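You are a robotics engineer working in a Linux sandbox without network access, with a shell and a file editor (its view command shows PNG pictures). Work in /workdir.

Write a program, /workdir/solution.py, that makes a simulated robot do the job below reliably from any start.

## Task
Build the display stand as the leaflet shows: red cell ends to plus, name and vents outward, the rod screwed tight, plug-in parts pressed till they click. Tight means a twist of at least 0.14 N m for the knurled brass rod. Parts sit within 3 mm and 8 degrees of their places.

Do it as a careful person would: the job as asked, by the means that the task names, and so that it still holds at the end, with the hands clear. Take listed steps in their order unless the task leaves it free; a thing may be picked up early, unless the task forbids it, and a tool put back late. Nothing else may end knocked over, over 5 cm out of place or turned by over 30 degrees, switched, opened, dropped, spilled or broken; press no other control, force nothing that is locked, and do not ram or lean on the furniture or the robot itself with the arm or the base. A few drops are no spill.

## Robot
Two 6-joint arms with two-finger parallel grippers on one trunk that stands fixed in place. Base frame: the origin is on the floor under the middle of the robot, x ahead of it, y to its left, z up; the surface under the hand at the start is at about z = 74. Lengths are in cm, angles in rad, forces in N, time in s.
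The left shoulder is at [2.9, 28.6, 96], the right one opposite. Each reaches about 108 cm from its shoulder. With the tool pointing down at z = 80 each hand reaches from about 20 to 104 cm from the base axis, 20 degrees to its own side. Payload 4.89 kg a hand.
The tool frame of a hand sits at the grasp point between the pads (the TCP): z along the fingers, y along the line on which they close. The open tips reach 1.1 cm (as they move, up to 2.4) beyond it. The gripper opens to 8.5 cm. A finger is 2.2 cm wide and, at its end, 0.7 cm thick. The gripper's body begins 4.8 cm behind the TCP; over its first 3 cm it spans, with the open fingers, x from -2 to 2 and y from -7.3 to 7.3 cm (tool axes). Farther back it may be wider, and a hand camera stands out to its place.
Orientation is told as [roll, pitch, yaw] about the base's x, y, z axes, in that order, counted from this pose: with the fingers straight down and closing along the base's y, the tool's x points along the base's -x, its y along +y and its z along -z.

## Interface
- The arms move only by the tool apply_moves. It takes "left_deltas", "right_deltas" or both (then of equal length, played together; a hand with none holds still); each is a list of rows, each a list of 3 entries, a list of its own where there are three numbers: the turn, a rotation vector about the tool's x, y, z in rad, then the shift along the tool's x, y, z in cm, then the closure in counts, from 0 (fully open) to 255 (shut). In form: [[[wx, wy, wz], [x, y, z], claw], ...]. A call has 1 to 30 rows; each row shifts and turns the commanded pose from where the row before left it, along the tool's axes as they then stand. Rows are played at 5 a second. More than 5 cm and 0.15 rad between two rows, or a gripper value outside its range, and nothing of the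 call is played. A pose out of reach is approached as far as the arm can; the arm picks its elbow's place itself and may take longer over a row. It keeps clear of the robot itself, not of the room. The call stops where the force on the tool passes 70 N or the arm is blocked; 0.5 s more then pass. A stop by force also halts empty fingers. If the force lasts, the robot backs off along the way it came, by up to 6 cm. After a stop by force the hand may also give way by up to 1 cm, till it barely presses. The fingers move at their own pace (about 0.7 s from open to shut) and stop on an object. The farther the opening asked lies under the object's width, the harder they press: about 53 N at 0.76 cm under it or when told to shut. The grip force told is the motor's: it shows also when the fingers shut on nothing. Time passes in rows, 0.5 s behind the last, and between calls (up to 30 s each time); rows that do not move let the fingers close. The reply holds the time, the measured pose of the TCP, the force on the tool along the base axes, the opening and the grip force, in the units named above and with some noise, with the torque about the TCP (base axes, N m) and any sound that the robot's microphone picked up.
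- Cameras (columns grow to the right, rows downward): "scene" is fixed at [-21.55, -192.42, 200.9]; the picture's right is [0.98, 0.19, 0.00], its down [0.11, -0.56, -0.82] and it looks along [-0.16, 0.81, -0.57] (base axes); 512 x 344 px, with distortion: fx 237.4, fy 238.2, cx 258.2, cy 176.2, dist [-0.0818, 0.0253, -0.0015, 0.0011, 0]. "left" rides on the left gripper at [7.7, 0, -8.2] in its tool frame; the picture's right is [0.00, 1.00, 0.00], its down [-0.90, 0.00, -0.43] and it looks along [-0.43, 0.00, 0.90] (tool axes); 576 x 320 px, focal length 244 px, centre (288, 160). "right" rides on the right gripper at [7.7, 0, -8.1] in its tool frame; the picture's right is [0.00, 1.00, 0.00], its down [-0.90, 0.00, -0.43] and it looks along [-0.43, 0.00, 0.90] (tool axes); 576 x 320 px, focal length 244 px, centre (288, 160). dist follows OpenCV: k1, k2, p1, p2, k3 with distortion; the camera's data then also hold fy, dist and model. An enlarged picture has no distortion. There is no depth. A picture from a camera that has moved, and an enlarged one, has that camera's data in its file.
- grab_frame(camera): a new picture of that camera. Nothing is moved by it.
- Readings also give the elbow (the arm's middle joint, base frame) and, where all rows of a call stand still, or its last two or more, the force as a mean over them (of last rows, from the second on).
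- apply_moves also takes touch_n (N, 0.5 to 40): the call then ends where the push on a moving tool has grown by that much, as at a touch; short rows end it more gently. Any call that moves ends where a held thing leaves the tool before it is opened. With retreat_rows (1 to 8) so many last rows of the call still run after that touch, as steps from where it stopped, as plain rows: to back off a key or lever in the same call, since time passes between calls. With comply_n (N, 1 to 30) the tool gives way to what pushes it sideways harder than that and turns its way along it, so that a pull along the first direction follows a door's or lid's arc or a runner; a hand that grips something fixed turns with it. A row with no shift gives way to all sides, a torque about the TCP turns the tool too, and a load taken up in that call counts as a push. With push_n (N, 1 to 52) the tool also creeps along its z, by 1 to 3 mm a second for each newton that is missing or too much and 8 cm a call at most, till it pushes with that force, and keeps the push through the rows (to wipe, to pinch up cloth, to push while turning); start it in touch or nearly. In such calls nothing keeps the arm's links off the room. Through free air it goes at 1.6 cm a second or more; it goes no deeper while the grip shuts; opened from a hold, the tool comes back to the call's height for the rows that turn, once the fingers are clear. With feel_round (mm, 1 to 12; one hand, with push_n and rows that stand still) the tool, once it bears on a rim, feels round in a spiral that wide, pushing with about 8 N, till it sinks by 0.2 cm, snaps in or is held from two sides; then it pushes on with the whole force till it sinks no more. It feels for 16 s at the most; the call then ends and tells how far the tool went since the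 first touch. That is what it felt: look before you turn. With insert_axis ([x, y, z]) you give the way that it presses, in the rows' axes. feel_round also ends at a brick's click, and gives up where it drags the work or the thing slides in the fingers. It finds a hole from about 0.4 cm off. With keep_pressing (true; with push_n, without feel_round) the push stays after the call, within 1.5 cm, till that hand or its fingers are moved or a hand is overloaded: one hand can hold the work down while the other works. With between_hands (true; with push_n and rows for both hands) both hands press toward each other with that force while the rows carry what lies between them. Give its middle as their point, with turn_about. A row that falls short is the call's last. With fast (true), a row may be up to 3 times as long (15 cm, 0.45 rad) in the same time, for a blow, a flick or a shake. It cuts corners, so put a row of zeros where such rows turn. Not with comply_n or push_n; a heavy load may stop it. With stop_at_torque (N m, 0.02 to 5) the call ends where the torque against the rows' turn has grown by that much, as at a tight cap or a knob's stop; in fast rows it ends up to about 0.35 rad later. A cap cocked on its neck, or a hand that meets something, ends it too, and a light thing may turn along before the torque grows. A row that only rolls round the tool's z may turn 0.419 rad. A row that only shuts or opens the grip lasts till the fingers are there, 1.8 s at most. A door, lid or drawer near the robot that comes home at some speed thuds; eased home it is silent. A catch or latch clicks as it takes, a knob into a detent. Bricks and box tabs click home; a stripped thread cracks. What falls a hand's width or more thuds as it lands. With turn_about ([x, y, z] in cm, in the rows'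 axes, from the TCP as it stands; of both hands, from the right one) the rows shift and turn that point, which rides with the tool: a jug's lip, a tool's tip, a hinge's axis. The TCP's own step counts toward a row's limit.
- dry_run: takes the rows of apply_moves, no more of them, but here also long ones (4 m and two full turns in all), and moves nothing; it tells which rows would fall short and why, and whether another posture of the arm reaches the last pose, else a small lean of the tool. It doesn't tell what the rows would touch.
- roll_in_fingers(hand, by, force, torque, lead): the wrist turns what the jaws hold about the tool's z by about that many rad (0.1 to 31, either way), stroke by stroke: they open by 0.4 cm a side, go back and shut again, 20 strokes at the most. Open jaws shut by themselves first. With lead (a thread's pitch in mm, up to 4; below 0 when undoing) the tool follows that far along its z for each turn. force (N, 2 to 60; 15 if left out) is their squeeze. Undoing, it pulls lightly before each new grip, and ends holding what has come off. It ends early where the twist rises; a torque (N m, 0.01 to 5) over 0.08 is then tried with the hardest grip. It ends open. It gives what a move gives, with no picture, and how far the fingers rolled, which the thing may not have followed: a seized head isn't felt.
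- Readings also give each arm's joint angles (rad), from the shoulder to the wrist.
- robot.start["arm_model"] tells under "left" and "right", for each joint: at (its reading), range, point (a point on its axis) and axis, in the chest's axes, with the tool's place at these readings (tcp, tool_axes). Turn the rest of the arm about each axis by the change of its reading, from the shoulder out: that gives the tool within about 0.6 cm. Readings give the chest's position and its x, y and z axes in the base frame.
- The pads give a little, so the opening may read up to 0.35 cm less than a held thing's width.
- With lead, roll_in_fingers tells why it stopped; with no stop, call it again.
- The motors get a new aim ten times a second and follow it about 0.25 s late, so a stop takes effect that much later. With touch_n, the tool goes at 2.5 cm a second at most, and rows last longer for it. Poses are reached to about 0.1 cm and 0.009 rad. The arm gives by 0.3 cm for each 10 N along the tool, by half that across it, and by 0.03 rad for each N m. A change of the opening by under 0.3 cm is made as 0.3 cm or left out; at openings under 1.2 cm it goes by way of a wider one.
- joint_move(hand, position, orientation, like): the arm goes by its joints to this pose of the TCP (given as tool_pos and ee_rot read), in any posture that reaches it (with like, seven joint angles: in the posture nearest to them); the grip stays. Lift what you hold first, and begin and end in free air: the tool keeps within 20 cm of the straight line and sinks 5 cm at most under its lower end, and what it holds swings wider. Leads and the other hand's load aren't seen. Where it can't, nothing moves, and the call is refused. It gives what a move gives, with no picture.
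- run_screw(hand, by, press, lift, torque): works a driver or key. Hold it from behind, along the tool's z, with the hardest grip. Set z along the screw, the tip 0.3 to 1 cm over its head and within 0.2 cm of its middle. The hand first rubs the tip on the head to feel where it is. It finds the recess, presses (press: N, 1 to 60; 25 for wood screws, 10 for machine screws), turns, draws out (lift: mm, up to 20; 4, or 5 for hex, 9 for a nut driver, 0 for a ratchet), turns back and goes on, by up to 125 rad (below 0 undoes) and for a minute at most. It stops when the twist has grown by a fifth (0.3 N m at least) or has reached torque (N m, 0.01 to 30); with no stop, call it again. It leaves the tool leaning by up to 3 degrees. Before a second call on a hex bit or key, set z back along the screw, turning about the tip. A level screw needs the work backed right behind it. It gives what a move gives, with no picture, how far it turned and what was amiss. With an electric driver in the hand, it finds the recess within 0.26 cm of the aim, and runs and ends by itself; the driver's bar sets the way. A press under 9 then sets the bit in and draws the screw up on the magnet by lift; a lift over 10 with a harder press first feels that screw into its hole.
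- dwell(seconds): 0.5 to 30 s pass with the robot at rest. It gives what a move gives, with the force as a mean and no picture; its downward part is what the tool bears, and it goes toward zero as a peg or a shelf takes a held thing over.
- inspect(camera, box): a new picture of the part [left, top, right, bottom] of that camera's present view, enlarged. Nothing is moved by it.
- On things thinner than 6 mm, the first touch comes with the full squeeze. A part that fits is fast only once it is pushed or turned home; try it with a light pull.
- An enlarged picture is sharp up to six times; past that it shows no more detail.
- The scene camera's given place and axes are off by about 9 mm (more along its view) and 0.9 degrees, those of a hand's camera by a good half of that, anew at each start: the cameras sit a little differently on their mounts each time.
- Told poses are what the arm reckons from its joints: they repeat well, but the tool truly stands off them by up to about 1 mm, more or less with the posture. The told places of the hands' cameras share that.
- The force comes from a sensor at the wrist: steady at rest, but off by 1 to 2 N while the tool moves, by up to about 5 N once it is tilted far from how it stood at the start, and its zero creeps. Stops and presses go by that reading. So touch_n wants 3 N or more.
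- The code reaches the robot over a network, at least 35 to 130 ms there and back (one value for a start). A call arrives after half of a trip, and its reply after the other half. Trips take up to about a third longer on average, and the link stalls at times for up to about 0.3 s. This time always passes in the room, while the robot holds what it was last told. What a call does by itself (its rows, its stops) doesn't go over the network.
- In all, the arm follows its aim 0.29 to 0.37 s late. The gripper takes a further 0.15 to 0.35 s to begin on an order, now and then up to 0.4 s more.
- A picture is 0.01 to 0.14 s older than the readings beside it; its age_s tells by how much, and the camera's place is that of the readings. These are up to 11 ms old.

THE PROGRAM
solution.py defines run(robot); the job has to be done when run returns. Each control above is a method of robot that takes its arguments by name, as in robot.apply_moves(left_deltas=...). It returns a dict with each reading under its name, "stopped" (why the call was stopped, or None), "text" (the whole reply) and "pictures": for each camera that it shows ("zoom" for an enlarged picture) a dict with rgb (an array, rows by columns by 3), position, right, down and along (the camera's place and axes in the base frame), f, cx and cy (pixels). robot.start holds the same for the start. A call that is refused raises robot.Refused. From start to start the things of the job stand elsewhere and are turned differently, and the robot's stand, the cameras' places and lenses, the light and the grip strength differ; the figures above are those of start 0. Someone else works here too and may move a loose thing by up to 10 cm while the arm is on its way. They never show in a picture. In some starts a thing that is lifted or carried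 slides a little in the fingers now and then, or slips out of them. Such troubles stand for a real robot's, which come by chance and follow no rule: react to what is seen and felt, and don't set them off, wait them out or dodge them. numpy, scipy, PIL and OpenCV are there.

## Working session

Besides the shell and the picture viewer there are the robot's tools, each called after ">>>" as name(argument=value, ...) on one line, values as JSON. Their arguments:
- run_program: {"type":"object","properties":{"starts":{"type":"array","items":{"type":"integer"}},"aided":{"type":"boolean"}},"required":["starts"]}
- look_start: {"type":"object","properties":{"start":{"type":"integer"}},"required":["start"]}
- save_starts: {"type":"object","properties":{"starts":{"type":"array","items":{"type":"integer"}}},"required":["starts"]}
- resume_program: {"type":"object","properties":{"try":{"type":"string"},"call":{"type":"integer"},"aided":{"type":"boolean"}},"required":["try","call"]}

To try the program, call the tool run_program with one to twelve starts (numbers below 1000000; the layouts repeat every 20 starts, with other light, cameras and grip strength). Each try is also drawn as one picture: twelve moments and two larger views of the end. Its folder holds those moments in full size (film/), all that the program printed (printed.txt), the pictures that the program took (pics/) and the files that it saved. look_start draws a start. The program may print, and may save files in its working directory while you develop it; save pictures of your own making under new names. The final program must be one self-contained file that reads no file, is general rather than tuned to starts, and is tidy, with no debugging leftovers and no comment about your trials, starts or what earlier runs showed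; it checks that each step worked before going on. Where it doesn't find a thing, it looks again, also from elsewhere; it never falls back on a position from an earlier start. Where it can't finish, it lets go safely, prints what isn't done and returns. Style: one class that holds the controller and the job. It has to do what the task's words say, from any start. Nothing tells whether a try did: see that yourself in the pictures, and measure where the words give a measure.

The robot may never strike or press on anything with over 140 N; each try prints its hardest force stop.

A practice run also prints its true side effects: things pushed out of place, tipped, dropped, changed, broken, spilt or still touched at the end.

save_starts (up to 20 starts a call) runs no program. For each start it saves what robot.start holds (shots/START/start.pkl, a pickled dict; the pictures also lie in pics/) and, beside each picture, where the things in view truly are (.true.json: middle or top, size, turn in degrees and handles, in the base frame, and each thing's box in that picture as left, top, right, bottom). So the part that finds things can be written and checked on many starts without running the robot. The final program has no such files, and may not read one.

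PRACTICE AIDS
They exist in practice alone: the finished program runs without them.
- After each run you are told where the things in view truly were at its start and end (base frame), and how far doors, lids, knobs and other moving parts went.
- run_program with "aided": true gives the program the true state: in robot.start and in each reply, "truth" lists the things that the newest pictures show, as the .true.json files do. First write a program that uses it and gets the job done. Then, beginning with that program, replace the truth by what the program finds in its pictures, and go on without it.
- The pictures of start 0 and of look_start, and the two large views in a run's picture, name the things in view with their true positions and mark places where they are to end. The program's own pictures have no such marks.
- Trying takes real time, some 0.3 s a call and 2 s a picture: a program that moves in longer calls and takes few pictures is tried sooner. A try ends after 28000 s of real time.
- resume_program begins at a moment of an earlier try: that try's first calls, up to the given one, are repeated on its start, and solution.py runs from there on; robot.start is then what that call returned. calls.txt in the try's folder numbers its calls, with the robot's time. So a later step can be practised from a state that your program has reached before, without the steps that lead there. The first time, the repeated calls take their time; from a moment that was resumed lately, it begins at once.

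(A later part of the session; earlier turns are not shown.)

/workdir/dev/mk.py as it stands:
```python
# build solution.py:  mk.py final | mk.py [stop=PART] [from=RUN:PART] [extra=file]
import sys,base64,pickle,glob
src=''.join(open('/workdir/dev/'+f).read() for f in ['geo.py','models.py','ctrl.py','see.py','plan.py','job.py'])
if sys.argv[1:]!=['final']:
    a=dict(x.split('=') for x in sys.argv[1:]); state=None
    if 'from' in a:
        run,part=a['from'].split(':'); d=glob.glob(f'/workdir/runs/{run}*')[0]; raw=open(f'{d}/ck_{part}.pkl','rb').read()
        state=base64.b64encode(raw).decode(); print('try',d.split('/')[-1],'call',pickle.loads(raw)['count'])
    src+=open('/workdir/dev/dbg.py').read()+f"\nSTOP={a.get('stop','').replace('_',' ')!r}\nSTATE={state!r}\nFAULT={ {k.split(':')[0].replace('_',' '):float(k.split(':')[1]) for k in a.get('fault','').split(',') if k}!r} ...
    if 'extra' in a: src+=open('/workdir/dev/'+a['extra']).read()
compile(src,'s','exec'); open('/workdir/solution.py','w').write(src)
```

View /workdir/pics/v.png

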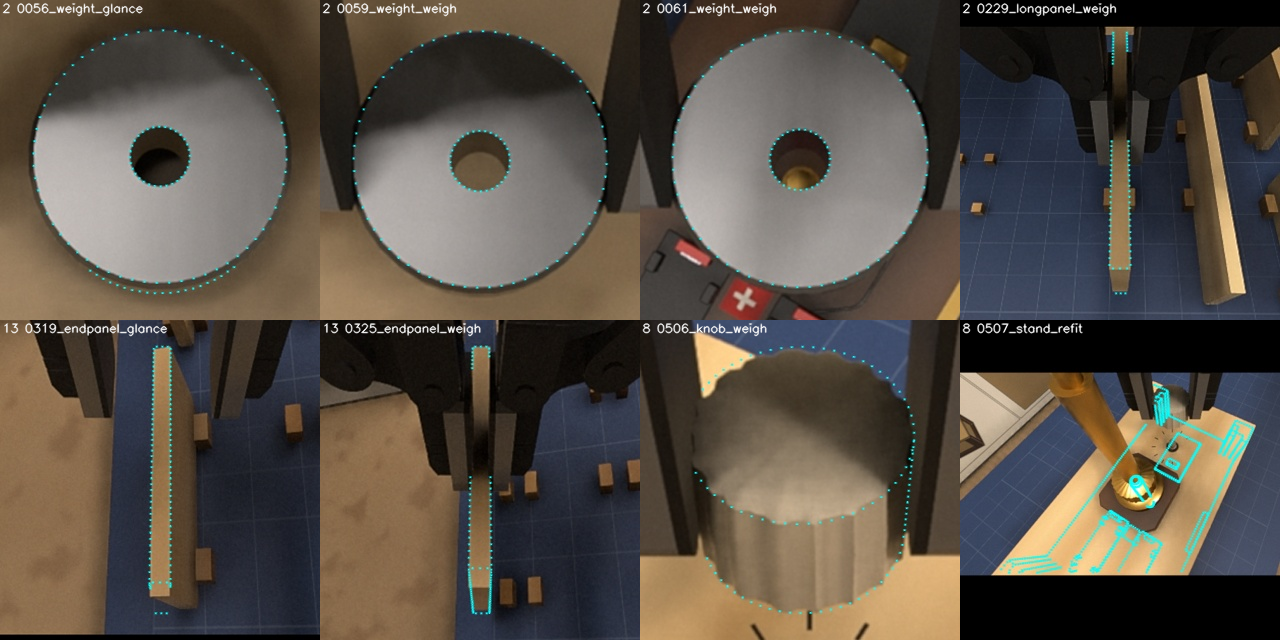

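```bash
cd /workdir/dev && wc -l geo.py models.py ctrl.py see.py plan.py job.py dbg.py mk.py && cat geo.py models.py
```

```text
   296 geo.py
   211 models.py
   202 ctrl.py
   265 see.py
   175 plan.py
   512 job.py
   190 dbg.py
    11 mk.py
  1862 total
from functools import lru_cache
from itertools import product, takewhile, zip_longest
from types import SimpleNamespace as Record

import cv2
import numpy as np
from scipy.linalg import block_diag
from scipy.spatial import cKDTree
from scipy.spatial.transform import Rotation

X, Y, Z = np.eye(3)
COMPASS = np.array([(np.sqrt(1 - z * z) * np.cos(2.39996 * i), np.sqrt(1 - z * z) * np.sin(2.39996 * i), z)
                    for i, z in enumerate(np.linspace(-0.997, 0.997, 300))])

# How the materials look in a picture that is balanced on the board: some typical RGB values of each.
SWATCHES = {
    "board": [(62, 77, 104), (44, 55, 76)],
    "table": [(168, 140, 102), (135, 110, 80)],
    "wood": [(255, 222, 160), (250, 235, 178), (151, 127, 89)],
    "brown": [(94, 69, 50), (62, 47, 35), (80, 66, 55)],
    "black": [(51, 49, 45), (18, 19, 22)],
    "brass": [(151, 112, 46), (197, 155, 75), (215, 190, 110), (250, 245, 195), (93, 62, 20)],
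    "grey": [(155, 152, 143), (78, 75, 70)],
    "steel": [(158, 150, 133), (118, 107, 90), (247, 244, 236)],
    "white": [(244, 233, 204), (164, 160, 150)],
    "green": [(38, 95, 64), (73, 117, 89), (45, 89, 52), (22, 70, 44)],
    "red": [(195, 55, 45), (186, 36, 23), (197, 77, 68)],
    "orange": [(241, 129, 58), (255, 125, 40), (130, 65, 35)],
    "cloth": [(59, 88, 124), (62, 89, 107), (40, 61, 79)],
}
COLOURS = list(SWATCHES)


def frame(shift=(0, 0, 0), turn=(0, 0, 0)):
    """A 4 x 4 pose from a shift and a rotation vector or matrix."""
    pose = np.eye(4)
    turn = np.asarray(turn, float)
    pose[:3, :3] = turn if turn.ndim == 2 else cv2.Rodrigues(turn)[0]
    pose[:3, 3] = shift
    return pose


def inverse(pose):
    return frame(-pose[:3, :3].T @ pose[:3, 3], pose[:3, :3].T)


def carry(pose, points):
    return np.asarray(points) @ pose[:3, :3].T + pose[:3, 3]


def raised(pose, by):
    return frame(by * Z) @ pose


def backed(tool, by):
    return tool @ frame(-by * Z)


def unit(vectors):
    return vectors / np.maximum(np.linalg.norm(vectors, axis=-1, keepdims=True), 1e-12)


def rotvec(matrix):
    return Rotation.from_matrix(matrix[:3, :3]).as_rotvec()


def angle(axis, start, end):
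    """The turn about an axis that takes one direction towards another."""
    return np.arctan2(axis @ np.cross(start, end), start @ end - (start @ axis) * (end @ axis))


def turned(axis, by):
    return cv2.Rodrigues(np.asarray(axis, float) * by)[0]


def bearing(azimuth, slant):
    return np.array([np.sin(slant) * np.cos(azimuth), np.sin(slant) * np.sin(azimuth), np.cos(slant)])


def prism(outline, low, high, colour, pose=np.eye(4), taper=1.0):
    """A convex solid: an anticlockwise outline drawn from z = low to high, its top scaled by taper."""
    outline = np.asarray(outline, float)
    count, middle = len(outline), outline.mean(0)
    foot = np.c_[outline, np.full(count, low)]
    top = np.c_[middle + (outline - middle) * taper, np.full(count, high + 1e-4)]
    sides = unit(np.cross(np.roll(foot, -1, 0) - foot, top - foot))
    normals = np.r_[sides, [-Z, Z]] @ pose[:3, :3].T
    corners = carry(pose, np.r_[foot, top])
    offsets = (normals * corners[np.r_[:count, 0, count]]).sum(1)
    edges = [(count + i, count + (i + 1) % count, i, count + 1) for i in range(count)]
    if high > low:
        edges += [(i, (i + 1) % count, i, count) for i in range(count)]
        edges += [(i, count + i, i, (i - 1) % count) for i in range(count)]
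    return Record(corners=corners, normals=normals, offsets=offsets, edges=edges, colour=colour, flat=high == low)


def box(xs, ys, zs, colour, pose=np.eye(4)):
    (x0, x1), (y0, y1) = sorted(xs), sorted(ys)
    return prism([(x0, y0), (x1, y0), (x1, y1), (x0, y1)], *sorted(zs), colour, pose)


def drum(radius, low, high, colour, pose=np.eye(4), taper=1.0, sides=32):
    angles = np.arange(sides) * 2 * np.pi / sides
    return prism(1.003 * radius * np.c_[np.cos(angles), np.sin(angles)], low, high, colour, pose, taper)


def gap(solid, points):
    """How far the points lie outside a solid (never overstated); negative within."""
    return (points @ solid.normals.T - solid.offsets).max(1)


def skin(solid, spacing):
    """Samples of a solid's faces: rows of place, normal and area."""
    count = len(solid.corners) // 2
    foot, top = solid.corners[:count], solid.corners[count:]
    rows = []
    for i in range(0 if solid.flat else count):
        j = (i + 1) % count
        sizes = np.linalg.norm([foot[j] - foot[i], top[i] - foot[i]], axis=1)
        u, v = [grid.reshape(-1, 1) for grid in np.meshgrid(*[spread(size, spacing) for size in sizes])]
        points = (1 - v) * (foot[i] + u * (foot[j] - foot[i])) + v * (top[i] + u * (top[j] - top[i]))
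        rows.append(np.c_[points, np.tile(np.r_[solid.normals[i], sizes.prod() / len(points)], (len(points), 1))])
    for cap, normal in [(top, solid.normals[-1]), (foot, solid.normals[-2])][:1 if solid.flat else 2]:
        axes = unit(np.array([cap[1] - cap[0], np.cross(normal, cap[1] - cap[0])]))
        flat = (cap - cap[0]) @ axes.T
        low, sizes = flat.min(0), np.ptp(flat, axis=0)
        grid = np.stack(np.meshgrid(*[spread(size, min(spacing, size / 3)) for size in sizes]), -1).reshape(-1, 2)
        points = cap[0] + (low + grid * sizes) @ axes
        points = points[gap(solid, points) < 1e-3]
        rows.append(np.c_[points, np.tile(np.r_[normal, sizes.prod() / len(grid)], (len(points), 1))])
    return np.concatenate(rows)


def rims(solid, spacing):
    """Samples of a solid's edges: rows of place, tangent, the normals on both sides, and whether it is sharp."""
    rows = []
    for a, b, *faces in solid.edges:
        a, b = solid.corners[a], solid.corners[b]
        one, other = solid.normals[[-1, -1] if solid.flat else faces]
        points = a + spread(np.linalg.norm(b - a), spacing)[:, None] * (b - a)
        rows.append(np.c_[points, np.tile(np.r_[unit(b - a), one, other, solid.flat or one @ other < 0.9], (len(points), 1))])
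    return np.concatenate(rows)


def spread(length, spacing):
    count = max(1, round(length / spacing))
    return (np.arange(count) + 0.5) / count


def shape(solids, spacing):
    """A body made of solids, with samples of the faces and edges that lie open."""
    faces, edges, colours = [], [], []
    for solid in solids:
        face, edge = skin(solid, 2 * spacing), rims(solid, spacing)
        for other in solids:
            if other is not solid:
                face = face if solid.flat else face[gap(other, face[:, :3]) > 0.004]
                if other.colour == solid.colour and not other.flat:
                    edge = edge[gap(other, edge[:, :3]) > 0.004]
        faces.append(face)
        edges.append(edge)
        colours += [COLOURS.index(solid.colour)] * len(face)
    faces, edges = np.concatenate(faces), np.concatenate(edges)
    corners = np.concatenate([solid.corners for solid in solids])
    middle = (corners.min(0) + corners.max(0)) / 2
    odds = np.minimum(1, faces[:, 6] / faces[:, 6].sum() * 500)
    some = np.flatnonzero(np.diff(np.floor(np.cumsum(np.r_[0, odds]))))
    places, outward = faces[some, :3], faces[some, 3:6]
    shown = [np.maximum(0, outward @ way) * ~hidden(solids, places, middle + 40 * way) for way in COMPASS]
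    return Record(solids=solids, corners=corners, middle=middle, radius=np.linalg.norm(corners - middle, axis=1).max(),
                  skin=places, outward=outward, shown=shown * (faces[:, 6] / odds)[some], colours=np.array(colours)[some],
                  points=edges[:, :3], tangents=edges[:, 3:6], normals=(edges[:, 6:9], edges[:, 9:12]),
                  sharp=edges[:, 12] > 0, cloud=thinned(np.r_[corners, edges[:, :3], faces[:, :3]], 0.3))


def thinned(points, spacing):
    """The first point in each cell of a grid."""
    return points[np.unique(np.floor(points / spacing), axis=0, return_index=True)[1]]


def hidden(solids, points, eye, grow=-0.01):
    """Which points the solids hide from the eye."""
    result = np.zeros(len(points), bool)
    rays = eye - points
    for solid in solids:
        if solid.flat:
            continue
        middle = solid.corners.mean(0)
        reach = np.linalg.norm(solid.corners - middle, axis=1).max() + 2 * abs(grow)
        near = np.flatnonzero(np.linalg.norm(np.cross(unit(rays), middle - points), axis=1) < reach)
        room = solid.offsets + grow - points[near] @ solid.normals.T
        rate = rays[near] @ solid.normals.T
        rate[np.abs(rate) < 1e-9] = 1e-9
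        enter = np.where(rate < 0, room / rate, 0).max(1, initial=0)
        leave = np.where(rate > 0, room / rate, 1).min(1, initial=1)
        result[near[enter < leave]] = True
    return result


def project(view, points):
    local = carry(inverse(view.pose), points)
    return view.centre + view.focal * local[:, :2] / np.maximum(local[:, 2:], 0.1)


def outline(body, pose, view, screens=()):
    """The samples of a body's edges that the view shows: their places and tangents in the body's frame."""
    eye = carry(inverse(pose), view.pose[:3, 3])
    rays = unit(eye - body.points)
    one, other = [(rays * normals).sum(1) > 0 for normals in body.normals]
    pixels = project(view, carry(pose, body.points))
    height, width = view.image.shape[:2]
    keep = np.where(body.sharp, one | other, one ^ other)
    keep &= (pixels > 4).all(1) & (pixels < [width - 5, height - 5]).all(1)
    keep &= np.abs((rays * body.tangents).sum(1)) < 0.97
    index = np.flatnonzero(keep)
    index = index[~hidden(body.solids, body.points[index], eye)]
    for solids, place in screens:
        local = inverse(place)
        index = index[~hidden(solids, carry(local @ pose, body.points[index]), carry(local, view.pose[:3, 3]), 0.06)]
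    return index


def seek_edges(view, points, tangents, reach):
    """For each edge sample: the nearest clear edge in the picture along its normal, the normal and a weight."""
    pixels = project(view, points)
    along = unit(project(view, points + 0.01 * tangents) - pixels)
    normals = along[:, ::-1] * [1, -1]
    steps = np.arange(-reach - 2, reach + 3)
    strip = 0
    for side in (-2, 0, 2):
        grid = ((pixels + side * along - 0.5)[:, None] + steps[:, None] * normals[:, None]).astype(np.float32)
        strip = strip + cv2.remap(view.image, grid[..., 0], grid[..., 1], cv2.INTER_LINEAR, borderMode=cv2.BORDER_REPLICATE)
    slope = np.linalg.norm(strip[:, 2:] - strip[:, :-2], axis=2) / 6
    left, middle, right = slope[:, :-2], slope[:, 1:-1], slope[:, 2:]
    merit = ((middle >= left) & (middle > right)) * np.sqrt(middle) * np.exp(-0.7 * (steps[2:-2] / reach) ** 2)
    row, best = np.arange(len(points)), merit.argmax(1)
    left, middle, right = left[row, best], middle[row, best], right[row, best]
    shift = best - reach + np.clip(0.5 * (left - right) / np.minimum(left - 2 * middle + right, -1e-6), -0.5, 0.5)
    weights = (merit[row, best] > 0) * np.clip((middle - view.grain) / (4 * view.grain), 0, 1)
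    return pixels + shift[:, None] * normals, normals, weights


def tone(rgb):
    """Brightness, redness and blueness of colours, on a scale where exposure and colour cast are offsets."""
    return np.log(np.asarray(rgb, np.float32) + 6) @ np.float32([[1 / 3, 1, 0], [1 / 3, -1, -1], [1 / 3, 0, 1]])


def colour_odds():
    """For each material and each cell of tone space: from -1, surely not that material, to 1, surely not the ground."""
    cells = np.moveaxis(np.indices(TONE_CELLS), 0, -1).reshape(-1, 3) * TONE_STEP + TONE_LOW
    density = []
    for name, swatches in SWATCHES.items():
        tones = tone(swatches)
        widths = np.array([0.2, 0.025, 0.03]) + np.abs(tones * [0, 0.08, 0.08]) + np.clip(4 - tones[:, :1], 0, 2) * 0.04
        density.append(np.mean([np.exp(-0.5 * (((cells - middle) / width) ** 2).sum(1)) / width.prod()
                                for middle, width in zip(tones, widths)], 0) + 0.05)
    density = np.array(density)
    ground = 0.4 * density[:2].sum(0) + 0.02 * density[2:].sum(0)
    return np.float32((density - ground) / (density + ground))


TONE_LOW, TONE_STEP, TONE_CELLS = np.array([2.0, -1.4, -1.6]), np.array([0.1, 0.03, 0.03]), (42, 115, 85)


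def silhouette(view, solids, pose):
    """The pixels that solids cover."""
    mask = np.zeros(view.image.shape[:2], np.uint8)
    for solid in solids:
        local = carry(inverse(view.pose) @ pose, solid.corners)
        if local[:, 2].min() > 0.2:
            pixels = view.centre + view.focal * local[:, :2] / local[:, 2:]
            cv2.fillConvexPoly(mask, cv2.convexHull(np.int32(pixels)), 1)
    return mask


def brightness(view, points):
    pixels = np.clip(project(view, points).astype(int), 0, np.subtract(view.image.shape[1::-1], 1))
    return np.median(tone(view.image[pixels[:, 1], pixels[:, 0]])[:, 0])


def evidence(body, poses, view):
    """For each pose: how much of the body's projected area has its colours in the view, and how much is in view."""
    local = np.float32(inverse(view.pose) @ poses)
    eyes = -np.einsum("nij,ni->nj", local[:, :3, :3], local[:, :3, 3]) - body.middle
    shown = body.shown[(eyes @ COMPASS.T).argmax(1)]
    points = np.float32(body.skin) @ local[:, :3, :3].transpose(0, 2, 1) + local[:, None, :3, 3]
    pixels = points[..., :2] * (view.focal / np.maximum(points[..., 2:], 0.1)) + view.centre
    column, row = [np.clip(pixels[..., i] + 1, 0, view.tones.shape[1 - i] - 1).astype(int) for i in (0, 1)]
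    cells = view.tones[row, column]
    shown = shown * (cells >= 0) * np.clip(0.3 + 1.5 * poses[:, 2, :3] @ body.outward.T, 0.3, 1)
    return (shown * ODDS[body.colours, cells]).sum(1), shown.sum(1)


ODDS = colour_odds()




# The kit, in cm. The stand's frame lies under the middle of its floor, with the front at -x and the cells at +y.
# A part's frame lies under its middle as it stands when seated; a cell's lies in its middle, red end to -y.
# A long panel bears its name or its vents on the face at -x.
BOARD = ((-13.5, 18.5), (-40.0, 40.0))
BOARD_THICK = 0.9
TABLE = 74.0
OPEN = 8.53
HANDS = ("left", "right")
OTHER = {"left": "right", "right": "left"}
SIDE = {"left": 1, "right": -1}
LEAST_BEND = 0.3
NEAREST = 33.0
FARTHEST_ACROSS = 32.0
APPROACH = 4.5
LIFT = 4.0
HOVER = 3.5
GIVE = 0.03
TWIST = 0.22
# Headings and pitches of a hand from which to take pictures, the plainest first.
ATTITUDES = sorted(product((0, -0.8, 0.8, -1.6, 1.6, -2.4, 2.4), (0, -0.3, 0.35, -0.6, 0.7)), key=lambda pair: abs(pair[0]) + abs(pair[1]))
# Calibration views: the hand's heading and pitch, and the camera's bearing and slant from the stand.
GAUGING = [(0, 0.3, np.pi, 0.1), (0, 0, np.pi - 1, 0.6), (-1.3, -0.1, np.pi - 1.3, 0.5), (0, -0.35, np.pi, 0.75),
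           (1.3, 0, np.pi + 1.3, 0.45), (0, 0, np.pi + 1, 0.6)]
# The bearings and slants from which a loose part is looked at.
SIDES = [(np.pi - 1, 0.45), (np.pi + 1, 0.45), (np.pi - 2.2, 0.6), (np.pi + 2.2, 0.6), (np.pi, 0.7), (np.pi, 0.1), (0, 0.4)]
LENS_PLAY = np.array([0.5, 0.5, 0.5, 0.015, 0.015, 0.015, 0.01])
DOWN = np.diag([-1.0, 1.0, -1.0])
PARKED = {"left": frame((42, 48, 108), DOWN), "right": frame((42, -48, 108), DOWN)}
MIDAIR = np.array([48.0, 0.0, 93.0])
UNDER = frame(turn=np.pi * X)
ALONG = frame(turn=np.pi / 2 * X)
LEAFLET = prism([(21, -0.9), (41, -0.9), (33.5, 26)], -23, 23, "white", ALONG)
LABEL = box((-13.5, -11), (26, 39), (0, 0), "wood")
RACK = {"name panel": frame((5, 25.5, 0)), "vent panel": frame((10, 25.5, 0), np.pi * Z),
        "left panel": frame((15, 31, 0)), "right panel": frame((15, 19.5, 0))}
KINDS = {"weight": "weight", "front cell": "cell", "back cell": "cell", "dimmer": "dimmer", "relay": "relay",
         "name panel": "long panel", "vent panel": "long panel", "left panel": "end panel", "right panel": "end panel",
         "lid": "lid", "flange": "flange", "rod": "rod", "knob": "knob", "head": "head"}
# The colours by which each kind is spotted, with the size of such a patch; the least mistakable kinds come first.
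SIGNS = {"lid": ("brown", 3.0), "relay": ("orange", 0.8), "cell": ("green", 0.8), "head": ("red", 1.0),
         "dimmer": ("green", 0.5), "flange": ("brass", 1.8), "rod": ("brass", 0.7),
         "weight": ("grey", 2.2), "knob": ("white", 1.4), "long panel": ("wood", 3.0), "end panel": ("wood", 3.0)}
# The directions that may point up when a part lies loose.
RESTS = {"lid": [Z], "relay": [Z, X, Y], "cell": [Z], "head": [Z, X, -Z], "flange": [Z, X], "rod": [Z, (1, 0, -0.1)], "weight": [Z, X],
         "dimmer": [Z, (1, 0, -0.33), (-1, 0, -0.33), (0, -1, -0.22), (0, 1, -0.7)], "knob": [Z, X],
         "long panel": [Z, X], "end panel": [Z, X]}
ROUND = ("weight", "flange", "rod", "knob", "head")
SPINS = [frame(turn=step * np.pi / 12 * Z) for step in range(24)]
FLIPS = [*SPINS[::12], frame((0, 0, 4.4), np.pi * X), frame((0, 0, 4.4), np.pi * Y)]
SYMMETRIES = {"weight": SPINS + [frame((0, 0, 1.61), np.pi * X) @ spin for spin in SPINS], "dimmer": SPINS[:1],
              "cell": [frame(turn=step * np.pi / 24 * Y) for step in range(48)], "relay": SPINS[::12], "long panel": SPINS[:1],
              "end panel": FLIPS, "lid": SPINS[:1], "flange": SPINS, "rod": SPINS, "knob": SPINS, "head": SPINS}
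# Ways to hold a part: the line on which the fingers close, the width there, a point between the pads, how far the
# tips may reach past it (the best first), and the most that the hand may lean if it is to seat the part so.
HOLDS = {
    "weight": [(X, 3.98, (0, 0, 0.8), (0.3, 0.1, -0.1), 0.7)],
    "cell": [(X, 1.42, (0, 0, 0), (0.5, 0.35, 0.2), 0.3), *[(X, 1.42, (0, y, 0), (0.5, 0.25), -1) for y in (-2, 2)],
             (Y, 4.8, (0.65, 0, 0), (0.4, 0.1), -1)],
    "dimmer": [(X, 1.92, (0, 1.3, 1.3), (0.6, 0.3), 0.3), (Y, 1.78, (0, 1.3, 1.65), (0.8, 0.55, 0.3), 0.3),
               *[(turned(Z, by) @ Y, 0.88, (0, 1.3, z), (0.33,), -1) for by in (0, -0.28, 0.28, np.pi / 2) for z in (3.4, 3.8, 4.2)]],
    "relay": [(X, 1.5, (0, 0, 0.8), (0.45, 0.2, 0.0), 0.45), (Y, 1.9, (0, 0, 0.8), (0.45, 0.2, 0.0, -0.15, -0.3), 0.45)],
    "long panel": [*[(X, 0.6, (0, y, 3.4), (1.0, 0.6), 0.45 if abs(y) < 4 else -1) for y in (-3.3, 3.3, -6.8, 6.8)],
                   *[(Z, 4.4, (0, y, 2.2), (0.6, 0.15), -1) for y in (-4, 4, -7.5, 7.5)]],
    "end panel": [*[(X, 0.6, (0, y, 3.5), (0.6, 0.3), 0.45) for y in (0, -1.5, 1.5)],
                  *[(Z, 4.4, (0, y, 2.2), (0.6, 0.15), -1) for y in (-3.2, 3.2)]],
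    "lid": [(axis, 4.74, (0, 0, 1.2), (0.45, 0.25, 0.05, -0.1), 0.45) for axis in (X, Y)],
    "flange": [(X, 3.4, (0, 0, 0.5), (0.33, 0.15, 0.0), 0.3)],
    "rod": [(X, 1.02, (0, 0, 7.4), (2.0, 1.5), 0.01), *[(X, 1.02, (0, 0, z), (0.35, 0.2, 0.05), -1) for z in (3.5, 4.5)]],
    "knob": [(X, 2.34, (0, 0, 0.8), (0.5, 0.3, 0.1, -0.15), 0.3)],
    "head": [(X, 2.4, (0, 0, 0.85), (0.55, 0.3, 0.1, -0.15), 0.45)],
}
# Where each part belongs: what carries it, its pose there, and how far above that it first meets something.
SEATS = {
    "weight": ("stand", frame((0, 0, 1)), 8.05),
    "front cell": ("stand", frame((-1.9, 5.5, 2.1)), 1.1),
    "back cell": ("stand", frame((1.9, 5.5, 2.1)), 1.1),
    "dimmer": ("stand", frame((0, -6, 1.4)), 0.7),
    "relay": ("dimmer", frame((0, -1.5, 0.4)), 0.55),
    "name panel": ("stand", frame((-4.8, 0, 1)), 4.4),
    "vent panel": ("stand", frame((4.8, 0, 1), np.pi * Z), 4.4),
    "left panel": ("stand", frame((0, 9.6, 1), np.pi / 2 * Z), 4.4),
    "right panel": ("stand", frame((0, -9.6, 1), np.pi / 2 * Z), 4.4),
    "lid": ("stand", frame((0, 0, 5.4)), 3.65),
    "flange": ("stand", frame((0, 0, 7.2)), 1.85),
    "rod": ("stand", frame((0, 0, 8.3)), 0.75),
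    "knob": ("dimmer", frame((0, 1.3, 4.6)), 0.8),
    "head": ("rod", frame((0, 0, 9.0)), 0.75),
}
PLUG_INS = ("cell", "dimmer", "relay", "knob", "head")
PANELS = ("long panel", "end panel")
LOOKALIKES = {"relay": Rotation.create_group("O").as_matrix(), "lid": [np.pi * Z], "knob": [np.pi * X], "flange": [np.pi * X]}


@lru_cache(None)
def stand_shape():
    solids = [box((-5.7, 5.7), (-10.5, 10.5), (0, 1), "brown"), box((-5.7, -5.2), (-2, 2), (1, 1), "wood"),
              box((-0.6, 0.6), (2.7, 3.9), (1, 1), "red"), box((-1.5, 1.5), (-8.6, -3.4), (1, 1.4), "black"),
              box((-0.6, 0.6), (-4.97, -4.42), (1.4, 2.05), "brass"), drum(0.39, 1, 8.75, "brass"),
              drum(0.35, 8.75, 9.03, "brass", taper=0.75)]
    post = [((4.4, 5.7), (9.2, 10.5)), ((5.145, 5.7), (8.7, 9.2)), ((3.9, 4.455), (8.7, 9.2)),
            ((3.9, 4.4), (9.945, 10.5)), ((3.9, 4.4), (9.2, 9.255))]
    for side in (-1, 1):
        solids += [box(side * np.array(xs), end * np.array(ys), (1, 5.4), "brown") for xs, ys in post for end in (-1, 1)]
        holder = frame((1.9 * side, 5.5, 0))
        solids.append(box((-1.1, 1.1), (-2.9, 2.9), (1, 1.4), "black", holder))
        for end in (-1, 1):
            solids.append(box((-0.49, 0.49), (2.57 * end, 2.87 * end), (1.4, 2.5), "black", holder))
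            solids += [box((0.78 * clip, 1.05 * clip), (1.6 * end, 2.2 * end), (1.4, 2.15), "black", holder) for clip in (-1, 1)]
    return shape(solids, 0.25)


@lru_cache(None)
def fixtures():
    """The pegs of the cells' cradle and the feet of the panels' rack, on the board."""
    pegs = [box((x - 0.3, x + 0.3), (y - 0.3, y + 0.3), (0, 0.6), "wood") for x in (-3.95, -6.05, -8.45, -10.55) for y in (22.1, 25.9)]
    return pegs + [box((0.36 * side, 0.96 * side), (2.2 * end, 3.4 * end), (0, 0.95), "wood", place)
                   for place in RACK.values() for side in (-1, 1) for end in (-1, 1)]


@lru_cache(None)
def board_cloud():
    """Points on the fixtures, on the board's rim and on the room that the leaflet takes behind it."""
    samples = [skin(solid, 0.3) for solid in fixtures()] + [skin(LEAFLET, 1.5), rims(box(*BOARD, (0, 0), "board"), 0.4)]
    return np.concatenate([rows[:, :3] for rows in samples])


@lru_cache(None)
def part_shapes():
    def hole(radius, height, y=0.0):
        return drum(radius, height, height, "black", frame((0, y, 0)))

    def bore(radius):
        return drum(radius, 0, 0, "black", UNDER)

    def panel(length):
        return shape([box((-0.3, 0.3), (-length / 2, length / 2), (0, 4.4), "wood")], 0.2)

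    boss = [(2.37, -1.8), (2.37, 1.8), (1.8, 2.37), (-1.8, 2.37), (-2.37, 1.8), (-2.37, -1.8), (-1.8, -2.37), (1.8, -2.37)]
    shaft = frame((0, 1.3, 0))
    return {
        "weight": shape([drum(1.99, 0, 1.5, "grey"), drum(1.99, 1.5, 1.61, "grey", taper=0.955), hole(0.45, 1.61), bore(0.45)], 0.15),
        "cell": shape([drum(0.705, -2.42, 1.04, "green", ALONG), drum(0.71, 1.04, 2.38, "red", ALONG)], 0.12),
        "dimmer": shape([box((-1.98, 1.98), (-2.8, 2.8), (0, 0.165), "green"), box((-0.96, 0.96), (0.41, 2.19), (0.165, 2.05), "steel"),
                         drum(0.62, 2.05, 2.3, "brass", shaft), drum(0.44, 2.3, 4.58, "steel", shaft),
                         drum(0.29, 4.58, 5.37, "steel", shaft), box((-0.76, 0.76), (-2.5, -0.5), (0.165, 0.4), "black"),
                         box((-0.19, 0.19), (-2.0, -1.0), (0.4, 0.92), "brass"),
                         box((-0.62, 0.62), (-1.63, -0.97), (0, 0), "black", UNDER)], 0.12),
        "relay": shape([box((-0.75, 0.75), (-0.95, 0.95), (0, 1.59), "orange"),
                        box((-0.23, 0.23), (-0.53, 0.53), (0, 0), "orange", UNDER)], 0.08),
        "long panel": panel(18.2),
        "end panel": panel(8.7),
        "lid": shape([box((-5.7, 5.7), (-10.5, 10.5), (0, 0.6), "wood"), prism(boss, 0.6, 1.8, "brown"),
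                      hole(0.46, 1.8), hole(0.53, 0.6, -4.7)], 0.25),
        "flange": shape([drum(1.7, 0, 0.92, "brass"), hole(0.45, 1.12), bore(0.45)], 0.12),
        "rod": shape([drum(1.28, 0, 1.55, "brass"), drum(0.51, 1.55, 9.0, "brass"), drum(0.29, 9.0, 9.73, "brass"), bore(0.42)], 0.15),
        "knob": shape([drum(1.17, 0, 1.6, "white"), bore(0.34)], 0.1),
        "head": shape([drum(1.2, 0, 1.67, "black"), drum(0.9, 1.67, 1.8, "red")], 0.1),
    }


def finger_reach(width):
    """How far the finger tips stand beyond the TCP at an opening."""
    return np.sqrt(5.715 ** 2 - (width / 2 - 0.6) ** 2) - 3.265


@lru_cache(None)
def gripper(width):
    """The hand's solids in the tool frame: the pads first, then their backs, the links, the body and the camera."""
    half, tip = width / 2, finger_reach(width)
    profile = frame(turn=np.c_[Y, Z, X])
    link = np.array([(half + 0.1, tip - 3.75), (0.3, -8.2), (6.4 + 0.1 * half, -8.2), (6.4 + 0.15 * half, -6.3),
                     (half + 3.2, tip - 4.9), (half + 1.5, tip - 3.75)], np.float32)
    solids = [box((-1.1, 1.1), (side * half, side * (half + 0.67)), (tip - 3.75, tip), "black") for side in (-1, 1)]
    solids += [box((-0.8, 0.8), (side * half, side * (half + 1.35)), (tip - 3.75, tip - 0.6), "black") for side in (-1, 1)]
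    solids += [prism(cv2.convexHull(link * np.float32([side, 1]))[:, 0], -2.0, 2.0, "black", profile) for side in (-1, 1)]
    return solids + [box((-2, 2), (-3, 3), (-10, -4.7), "black"), drum(4.2, -22, -9.6, "black", sides=10),
                     box((-5.9, -3), (-2, 2), (-12.6, -8.1), "black"), box((6.4, 10.3), (-2.2, 2.2), (-12.2, -8.1), "black"),
                     box((3, 7), (-1, 1), (-13, -10.3), "black")]


@lru_cache(None)
def gripper_cloud(width):
    return thinned(np.concatenate([rows[:, :3] for solid in gripper(width) for rows in (rims(solid, 0.4), skin(solid, 0.7))]), 0.4)


@lru_cache(None)
def grasps(kind):
    """Every pose of the tool in a part's frame from which it can be held, the plainest first."""
    found, leans = [], np.radians(np.r_[-180:-70:10, -70:71:5, 80:180:10])
    sides = (1,) if any(np.allclose(turn, SPINS[12]) for turn in SYMMETRIES[kind]) else (1, -1)
    for order, (axis, width, point, bites, most) in enumerate(HOLDS[kind]):
        for (rank, bite), lean, side in product(enumerate(bites), leans, sides):
            along = turned(axis, lean) @ (X if axis is Z else -Z)
            ahead = np.cross(side * axis, along)
            end_unseen = point[1] * ahead[1] < -2
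            found.append(Record(pose=frame(point + (bite - finger_reach(width)) * along, np.c_[ahead, side * axis, along]),
                                width=width, suits={"rest": True, "seat": abs(lean) <= most, "offer": axis is Z},
                                cost=0.04 * order + 0.12 * rank + 0.5 * abs(np.sin(lean)) + 0.3 * end_unseen))
    return sorted(found, key=lambda grasp: grasp.cost)


@lru_cache(None)
def askew_ups(kind):
    """Directions all round that may point up when a part lies askew, leaving out those that look like another."""
    turns, ups = np.array(FLIPS if kind in PANELS else SYMMETRIES[kind])[:, :3, :3], []
    for up in COMPASS[::-1]:
        if all((turns @ up @ other).max() < np.cos(0.3 if kind in PANELS else 0.55) for other in ups):
            ups.append(up)
    return ups
```

```bash
cd /workdir/dev && cat ctrl.py
```

```text
class StandBuilder:
    """Controller and job: finds the kit's parts with the hand cameras and assembles the display stand."""

    def __init__(self, robot):
        self.robot, self.reply = robot, robot.start
        self.aim = {hand: self.tool(hand) for hand in HANDS}
        self.claw = {hand: 0 for hand in HANDS}
        self.arms = {hand: self.arm_geometry(hand) for hand in HANDS}
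        self.lens = {hand: np.zeros(7) for hand in HANDS}
        self.cast = {hand: np.zeros(3) for hand in HANDS}
        self.shapes = {"stand": stand_shape(), **part_shapes()}
        self.chance = np.random.default_rng(0)
        self.board = self.stand = frame((300, 0, TABLE + BOARD_THICK))
        self.boards = {}
        self.hand = "right"
        self.loads = {hand: None for hand in HANDS}
        self.clicked = False
        self.cloth = np.zeros((0, 3))
        self.parts = {name: Record(name=name, kind=kind, body=self.shapes[kind], pose=None, seated=False, fast=False,
                                   presses=0, misses=[]) for name, kind in KINDS.items()}
        self.heights = None
        self.shots = robot.start["pictures"]
        self.mount = {hand: inverse(self.aim[hand]) @ self.told_camera(self.shots[hand]) for hand in HANDS}

    # ---- Arms

    def tool(self, hand):
        turn = Rotation.from_euler("xyz", self.reply[hand + "_ee_rot"]).as_matrix()
        return frame(self.reply[hand + "_tool_pos"], turn @ DOWN)

    @property
    def held(self):
        """What the working hand holds: the part, its pose in the tool frame and its width; or None."""
        return self.loads[self.hand]

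    def width(self, hand):
        return self.reply[hand + "_width"]

    def arm_geometry(self, hand):
        model = self.robot.start["arm_model"][hand]
        chest = frame(self.reply["chest position"], np.transpose(self.reply["chest axes"]))
        return Record(at=np.array(model["at"]), limits=np.array(model["range"]), points=carry(chest, model["point"]),
                      axes=unit(np.array(model["axis"]) @ chest[:3, :3].T), tool=self.tool(hand))

    def posture(self, hand, tool):
        """The joint angles and link corners with which an arm reaches a tool pose, or None."""
        arm = self.arms[hand]
        points, axes, pitch_axis = arm.points, arm.axes, arm.axes[1]
        length = (arm.tool[:3, 3] - points[5]) @ arm.tool[:3, 2]
        home, wrist = [pose[:3, 3] - length * pose[:3, 2] - points[0] for pose in (arm.tool, tool)]
        aside = home @ pitch_axis / np.hypot(*wrist[:2])
        if abs(aside) > 0.7:
            return None
        pan = angle(axes[0], pitch_axis, turned(Z, np.arccos(aside)) @ wrist)
        back = turned(axes[0], -pan)
        x, z = back @ tool[:3, 0], back @ tool[:3, 2]
        hinge = np.cross(pitch_axis, z) * np.sign(np.cross(pitch_axis, arm.tool[:3, 2]) @ axes[5])
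        pitch = angle(pitch_axis, axes[5], hinge)
        swing = turned(pitch_axis, pitch)
        second, first = [points[0] + back @ wrist + swing @ (points[i] - points[0] - home) for i in (5, 4)]
        upper, fore, span = [link - pitch_axis * (link @ pitch_axis)
                             for link in (points[3] - points[1], points[4] - points[3], first - points[1])]
        cosine = (span @ span - upper @ upper - fore @ fore) / (2 * np.sqrt((upper @ upper) * (fore @ fore)))
        if abs(cosine) > np.cos(LEAST_BEND):
            return None
        bend = np.arccos(cosine) - angle(pitch_axis, upper, fore)
        lift = angle(pitch_axis, upper + turned(pitch_axis, bend) @ fore, span)
        nod = angle(axes[5], arm.tool[:3, 2], swing.T @ z)
        roll = angle(axes[6], arm.tool[:3, 0], turned(axes[5], -nod) @ swing.T @ x)
        joints = arm.at + [pan, lift, 0, bend, (pitch - lift - bend) * (axes[4] @ pitch_axis), nod, roll]
        middle = arm.limits.mean(1)
        joints = middle + (joints - middle + np.pi) % (2 * np.pi) - np.pi
        margin = np.minimum(joints - arm.limits[:, 0], arm.limits[:, 1] - joints)
        if np.delete(margin, 2).min() < 0.06 or abs(np.sin(joints[5])) < 0.35:
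            return None
        elbow = points[1] + turned(pitch_axis, lift) @ (points[3] - points[1])
        corners = (np.array([elbow, first, second]) - points[0]) @ back
        return Record(joints=joints, corners=np.r_[corners, [wrist]] + points[0])

    def attitude(self, hand, joints):
        """The tool's axes at these joint angles."""
        arm = self.arms[hand]
        turn = np.eye(3)
        for axis, by in zip(arm.axes, joints - arm.at):
            turn = turn @ turned(axis, by)
        return turn @ arm.tool[:3, :3]

    def line(self, hand, start, end, stride=4.0):
        """Tool poses, one a row, along a straight line; the tool turns the way that its joints allow."""
        turn = rotvec(inverse(start) @ end)
        ends = [self.posture(hand, pose) for pose in (start, end)] if np.linalg.norm(turn) > 0.5 else [None]
        count = max(2, int(np.ceil(np.linalg.norm(end[:3, 3] - start[:3, 3]) / stride * 1.2)))
        while True:
            shares = np.arange(1, count + 1) / count
            shares -= 0.2 * np.sin(2 * np.pi * shares) / (2 * np.pi) * (1 + 3 * (count < 5))
            turns = [self.attitude(hand, ends[0].joints + share * (ends[1].joints - ends[0].joints)) if all(ends)
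                     else start[:3, :3] @ turned(turn, share) for share in shares]
            poses = [frame(start[:3, 3] + share * (end[:3, 3] - start[:3, 3]), turn)
                     for share, turn in zip(shares, turns)][:-1] + [end]
            steps = [inverse(a) @ b for a, b in zip([start] + poses, poses)]
            excess = max(max(np.linalg.norm(rotvec(step)) / 0.145, np.linalg.norm(step[:3, 3]) / 4.9) for step in steps)
            if excess < 1:
                return poses
            count = max(count + 1, int(count * excess))

    def play(self, hand, poses, **options):
        """Play tool poses as rows, and keep track of the pose that the arm aims at. True if all of them were played."""
        for first in range(0, len(poses), 30):
            path = [self.aim[hand]] + poses[first:first + 30]
            steps = [inverse(a) @ b for a, b in zip(path, path[1:])]
            rows = [[rotvec(step).tolist(), step[:3, 3].tolist(), self.claw[hand]] for step in steps]
            self.reply = self.robot.apply_moves(**{hand + "_deltas": rows}, **options)
            self.clicked |= "snap" in self.reply["text"]
            short = self.reply["stopped"] or np.linalg.norm((self.tool(hand) - path[-1])[:3, 3]) > 0.5
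            self.aim[hand] = self.tool(hand) if short else path[-1]
            self.mind_load()
            if short:
                return False
        off = inverse(self.aim[hand]) @ self.tool(hand)
        self.aim[hand] = self.aim[hand] @ frame(0.4 * off[:3, 3], 0.4 * rotvec(off))
        return True

    def mind_load(self):
        """Break off what is being done if the held part has left the fingers."""
        held = self.held
        if held and ("left the tool" in str(self.reply["stopped"]) or self.width(self.hand) < held.width - 0.45):
            held.part.pose, self.loads[self.hand] = self.tool(self.hand) @ held.grip, None
            raise InterruptedError(f"the {held.part.name} slipped out of the fingers")

    def move(self, hand, end, stride=4.0, **options):
        return self.play(hand, self.line(hand, self.aim[hand], end, stride) + [end], **options)

    # ---- Pictures

    @staticmethod
    def told_camera(shot):
        left, _, right = np.linalg.svd(np.c_[shot["right"], shot["down"], shot["along"]])
        return frame(shot["position"], left @ right)

    def view(self, hand, shot):
        """A picture with its camera's data, and its colours balanced on the board or the table."""
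        image = cv2.GaussianBlur(shot["rgb"].astype(np.float32), (0, 0), 0.8)
        view = Record(hand=hand, image=image, told=self.told_camera(shot), told_focal=shot["f"], width=self.width(hand),
                      centre=np.array([shot["cx"], shot["cy"]]), grain=1.5)
        view.tool = view.told @ inverse(self.mount[hand])
        self.correct(view, self.lens[hand])
        tones = tone(image)
        some = tones[::4, ::4].reshape(-1, 3)
        for name in ("board", "table"):
            offsets = some - tone(SWATCHES[name][0])
            near = np.abs(offsets[:, 1:] - self.cast[hand][1:]).max(1) < 0.16
            if near.mean() > 0.08:
                self.cast[hand] = np.median(offsets[near], 0)
                break
        cells = np.int32(np.clip((tones - self.cast[hand] - TONE_LOW) / TONE_STEP + 0.5, 0, np.subtract(TONE_CELLS, 1)))
        fingers = cv2.dilate(silhouette(view, self.screens(view)[0][0], view.tool), np.ones((round(view.focal / 25) | 1,) * 2))
        cells = np.where(fingers, -1, np.ravel_multi_index(np.moveaxis(cells, -1, 0), TONE_CELLS))
        view.tones, view.level = np.pad(cells, 1, constant_values=-1), self.cast[hand][0]
        return view

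    @staticmethod
    def correct(view, lens):
        view.pose, view.focal = view.told @ frame(lens[:3], lens[3:6]), view.told_focal * (1 + lens[6])

    def camera(self, hand, tool):
        """What a hand's camera would be at a tool pose."""
        shot = self.shots[hand]
        view = Record(told=tool @ self.mount[hand], told_focal=shot["f"], centre=np.array([shot["cx"], shot["cy"]]),
                      size=np.array(shot["rgb"].shape[1::-1]))
        self.correct(view, self.lens[hand])
        return view

    def enlarged(self, hand, middle, zoom):
        size = self.camera(hand, self.aim[hand]).size
        half = size / 2 / zoom
        middle = np.clip(middle, half, size - half)
        return self.robot.inspect(camera=hand, box=np.r_[middle - half, middle + half].tolist())["pictures"]["zoom"]

    def close_up(self, hand, points, margin=8):
        """An enlarged picture that holds the given points."""
        camera = self.camera(hand, self.tool(hand))
        pixels = np.clip(project(camera, points), 0, camera.size)
        zoom = np.clip((camera.size / (np.ptp(pixels, axis=0) + 2 * margin)).min(), 1.05, 5)
        return self.view(hand, self.enlarged(hand, (pixels.min(0) + pixels.max(0)) / 2, zoom))

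    def panorama(self, hand):
        """The camera's whole view at twice its size, put together from four enlarged pictures."""
        size = self.camera(hand, self.aim[hand]).size
        return self.stitched([self.view(hand, self.enlarged(hand, size * [column, row], 2))
                              for row in (0.25, 0.75) for column in (0.25, 0.75)])

    @staticmethod
    def stitched(tiles):
        def joined(pieces):
            return np.vstack([np.hstack(pieces[:2]), np.hstack(pieces[2:])])

        view = tiles[0]
        view.image = joined([tile.image * np.float32(np.exp(view.level - tile.level)) for tile in tiles])
        view.tones = np.pad(joined([tile.tones[1:-1, 1:-1] for tile in tiles]), 1, constant_values=-1)
        return view
```

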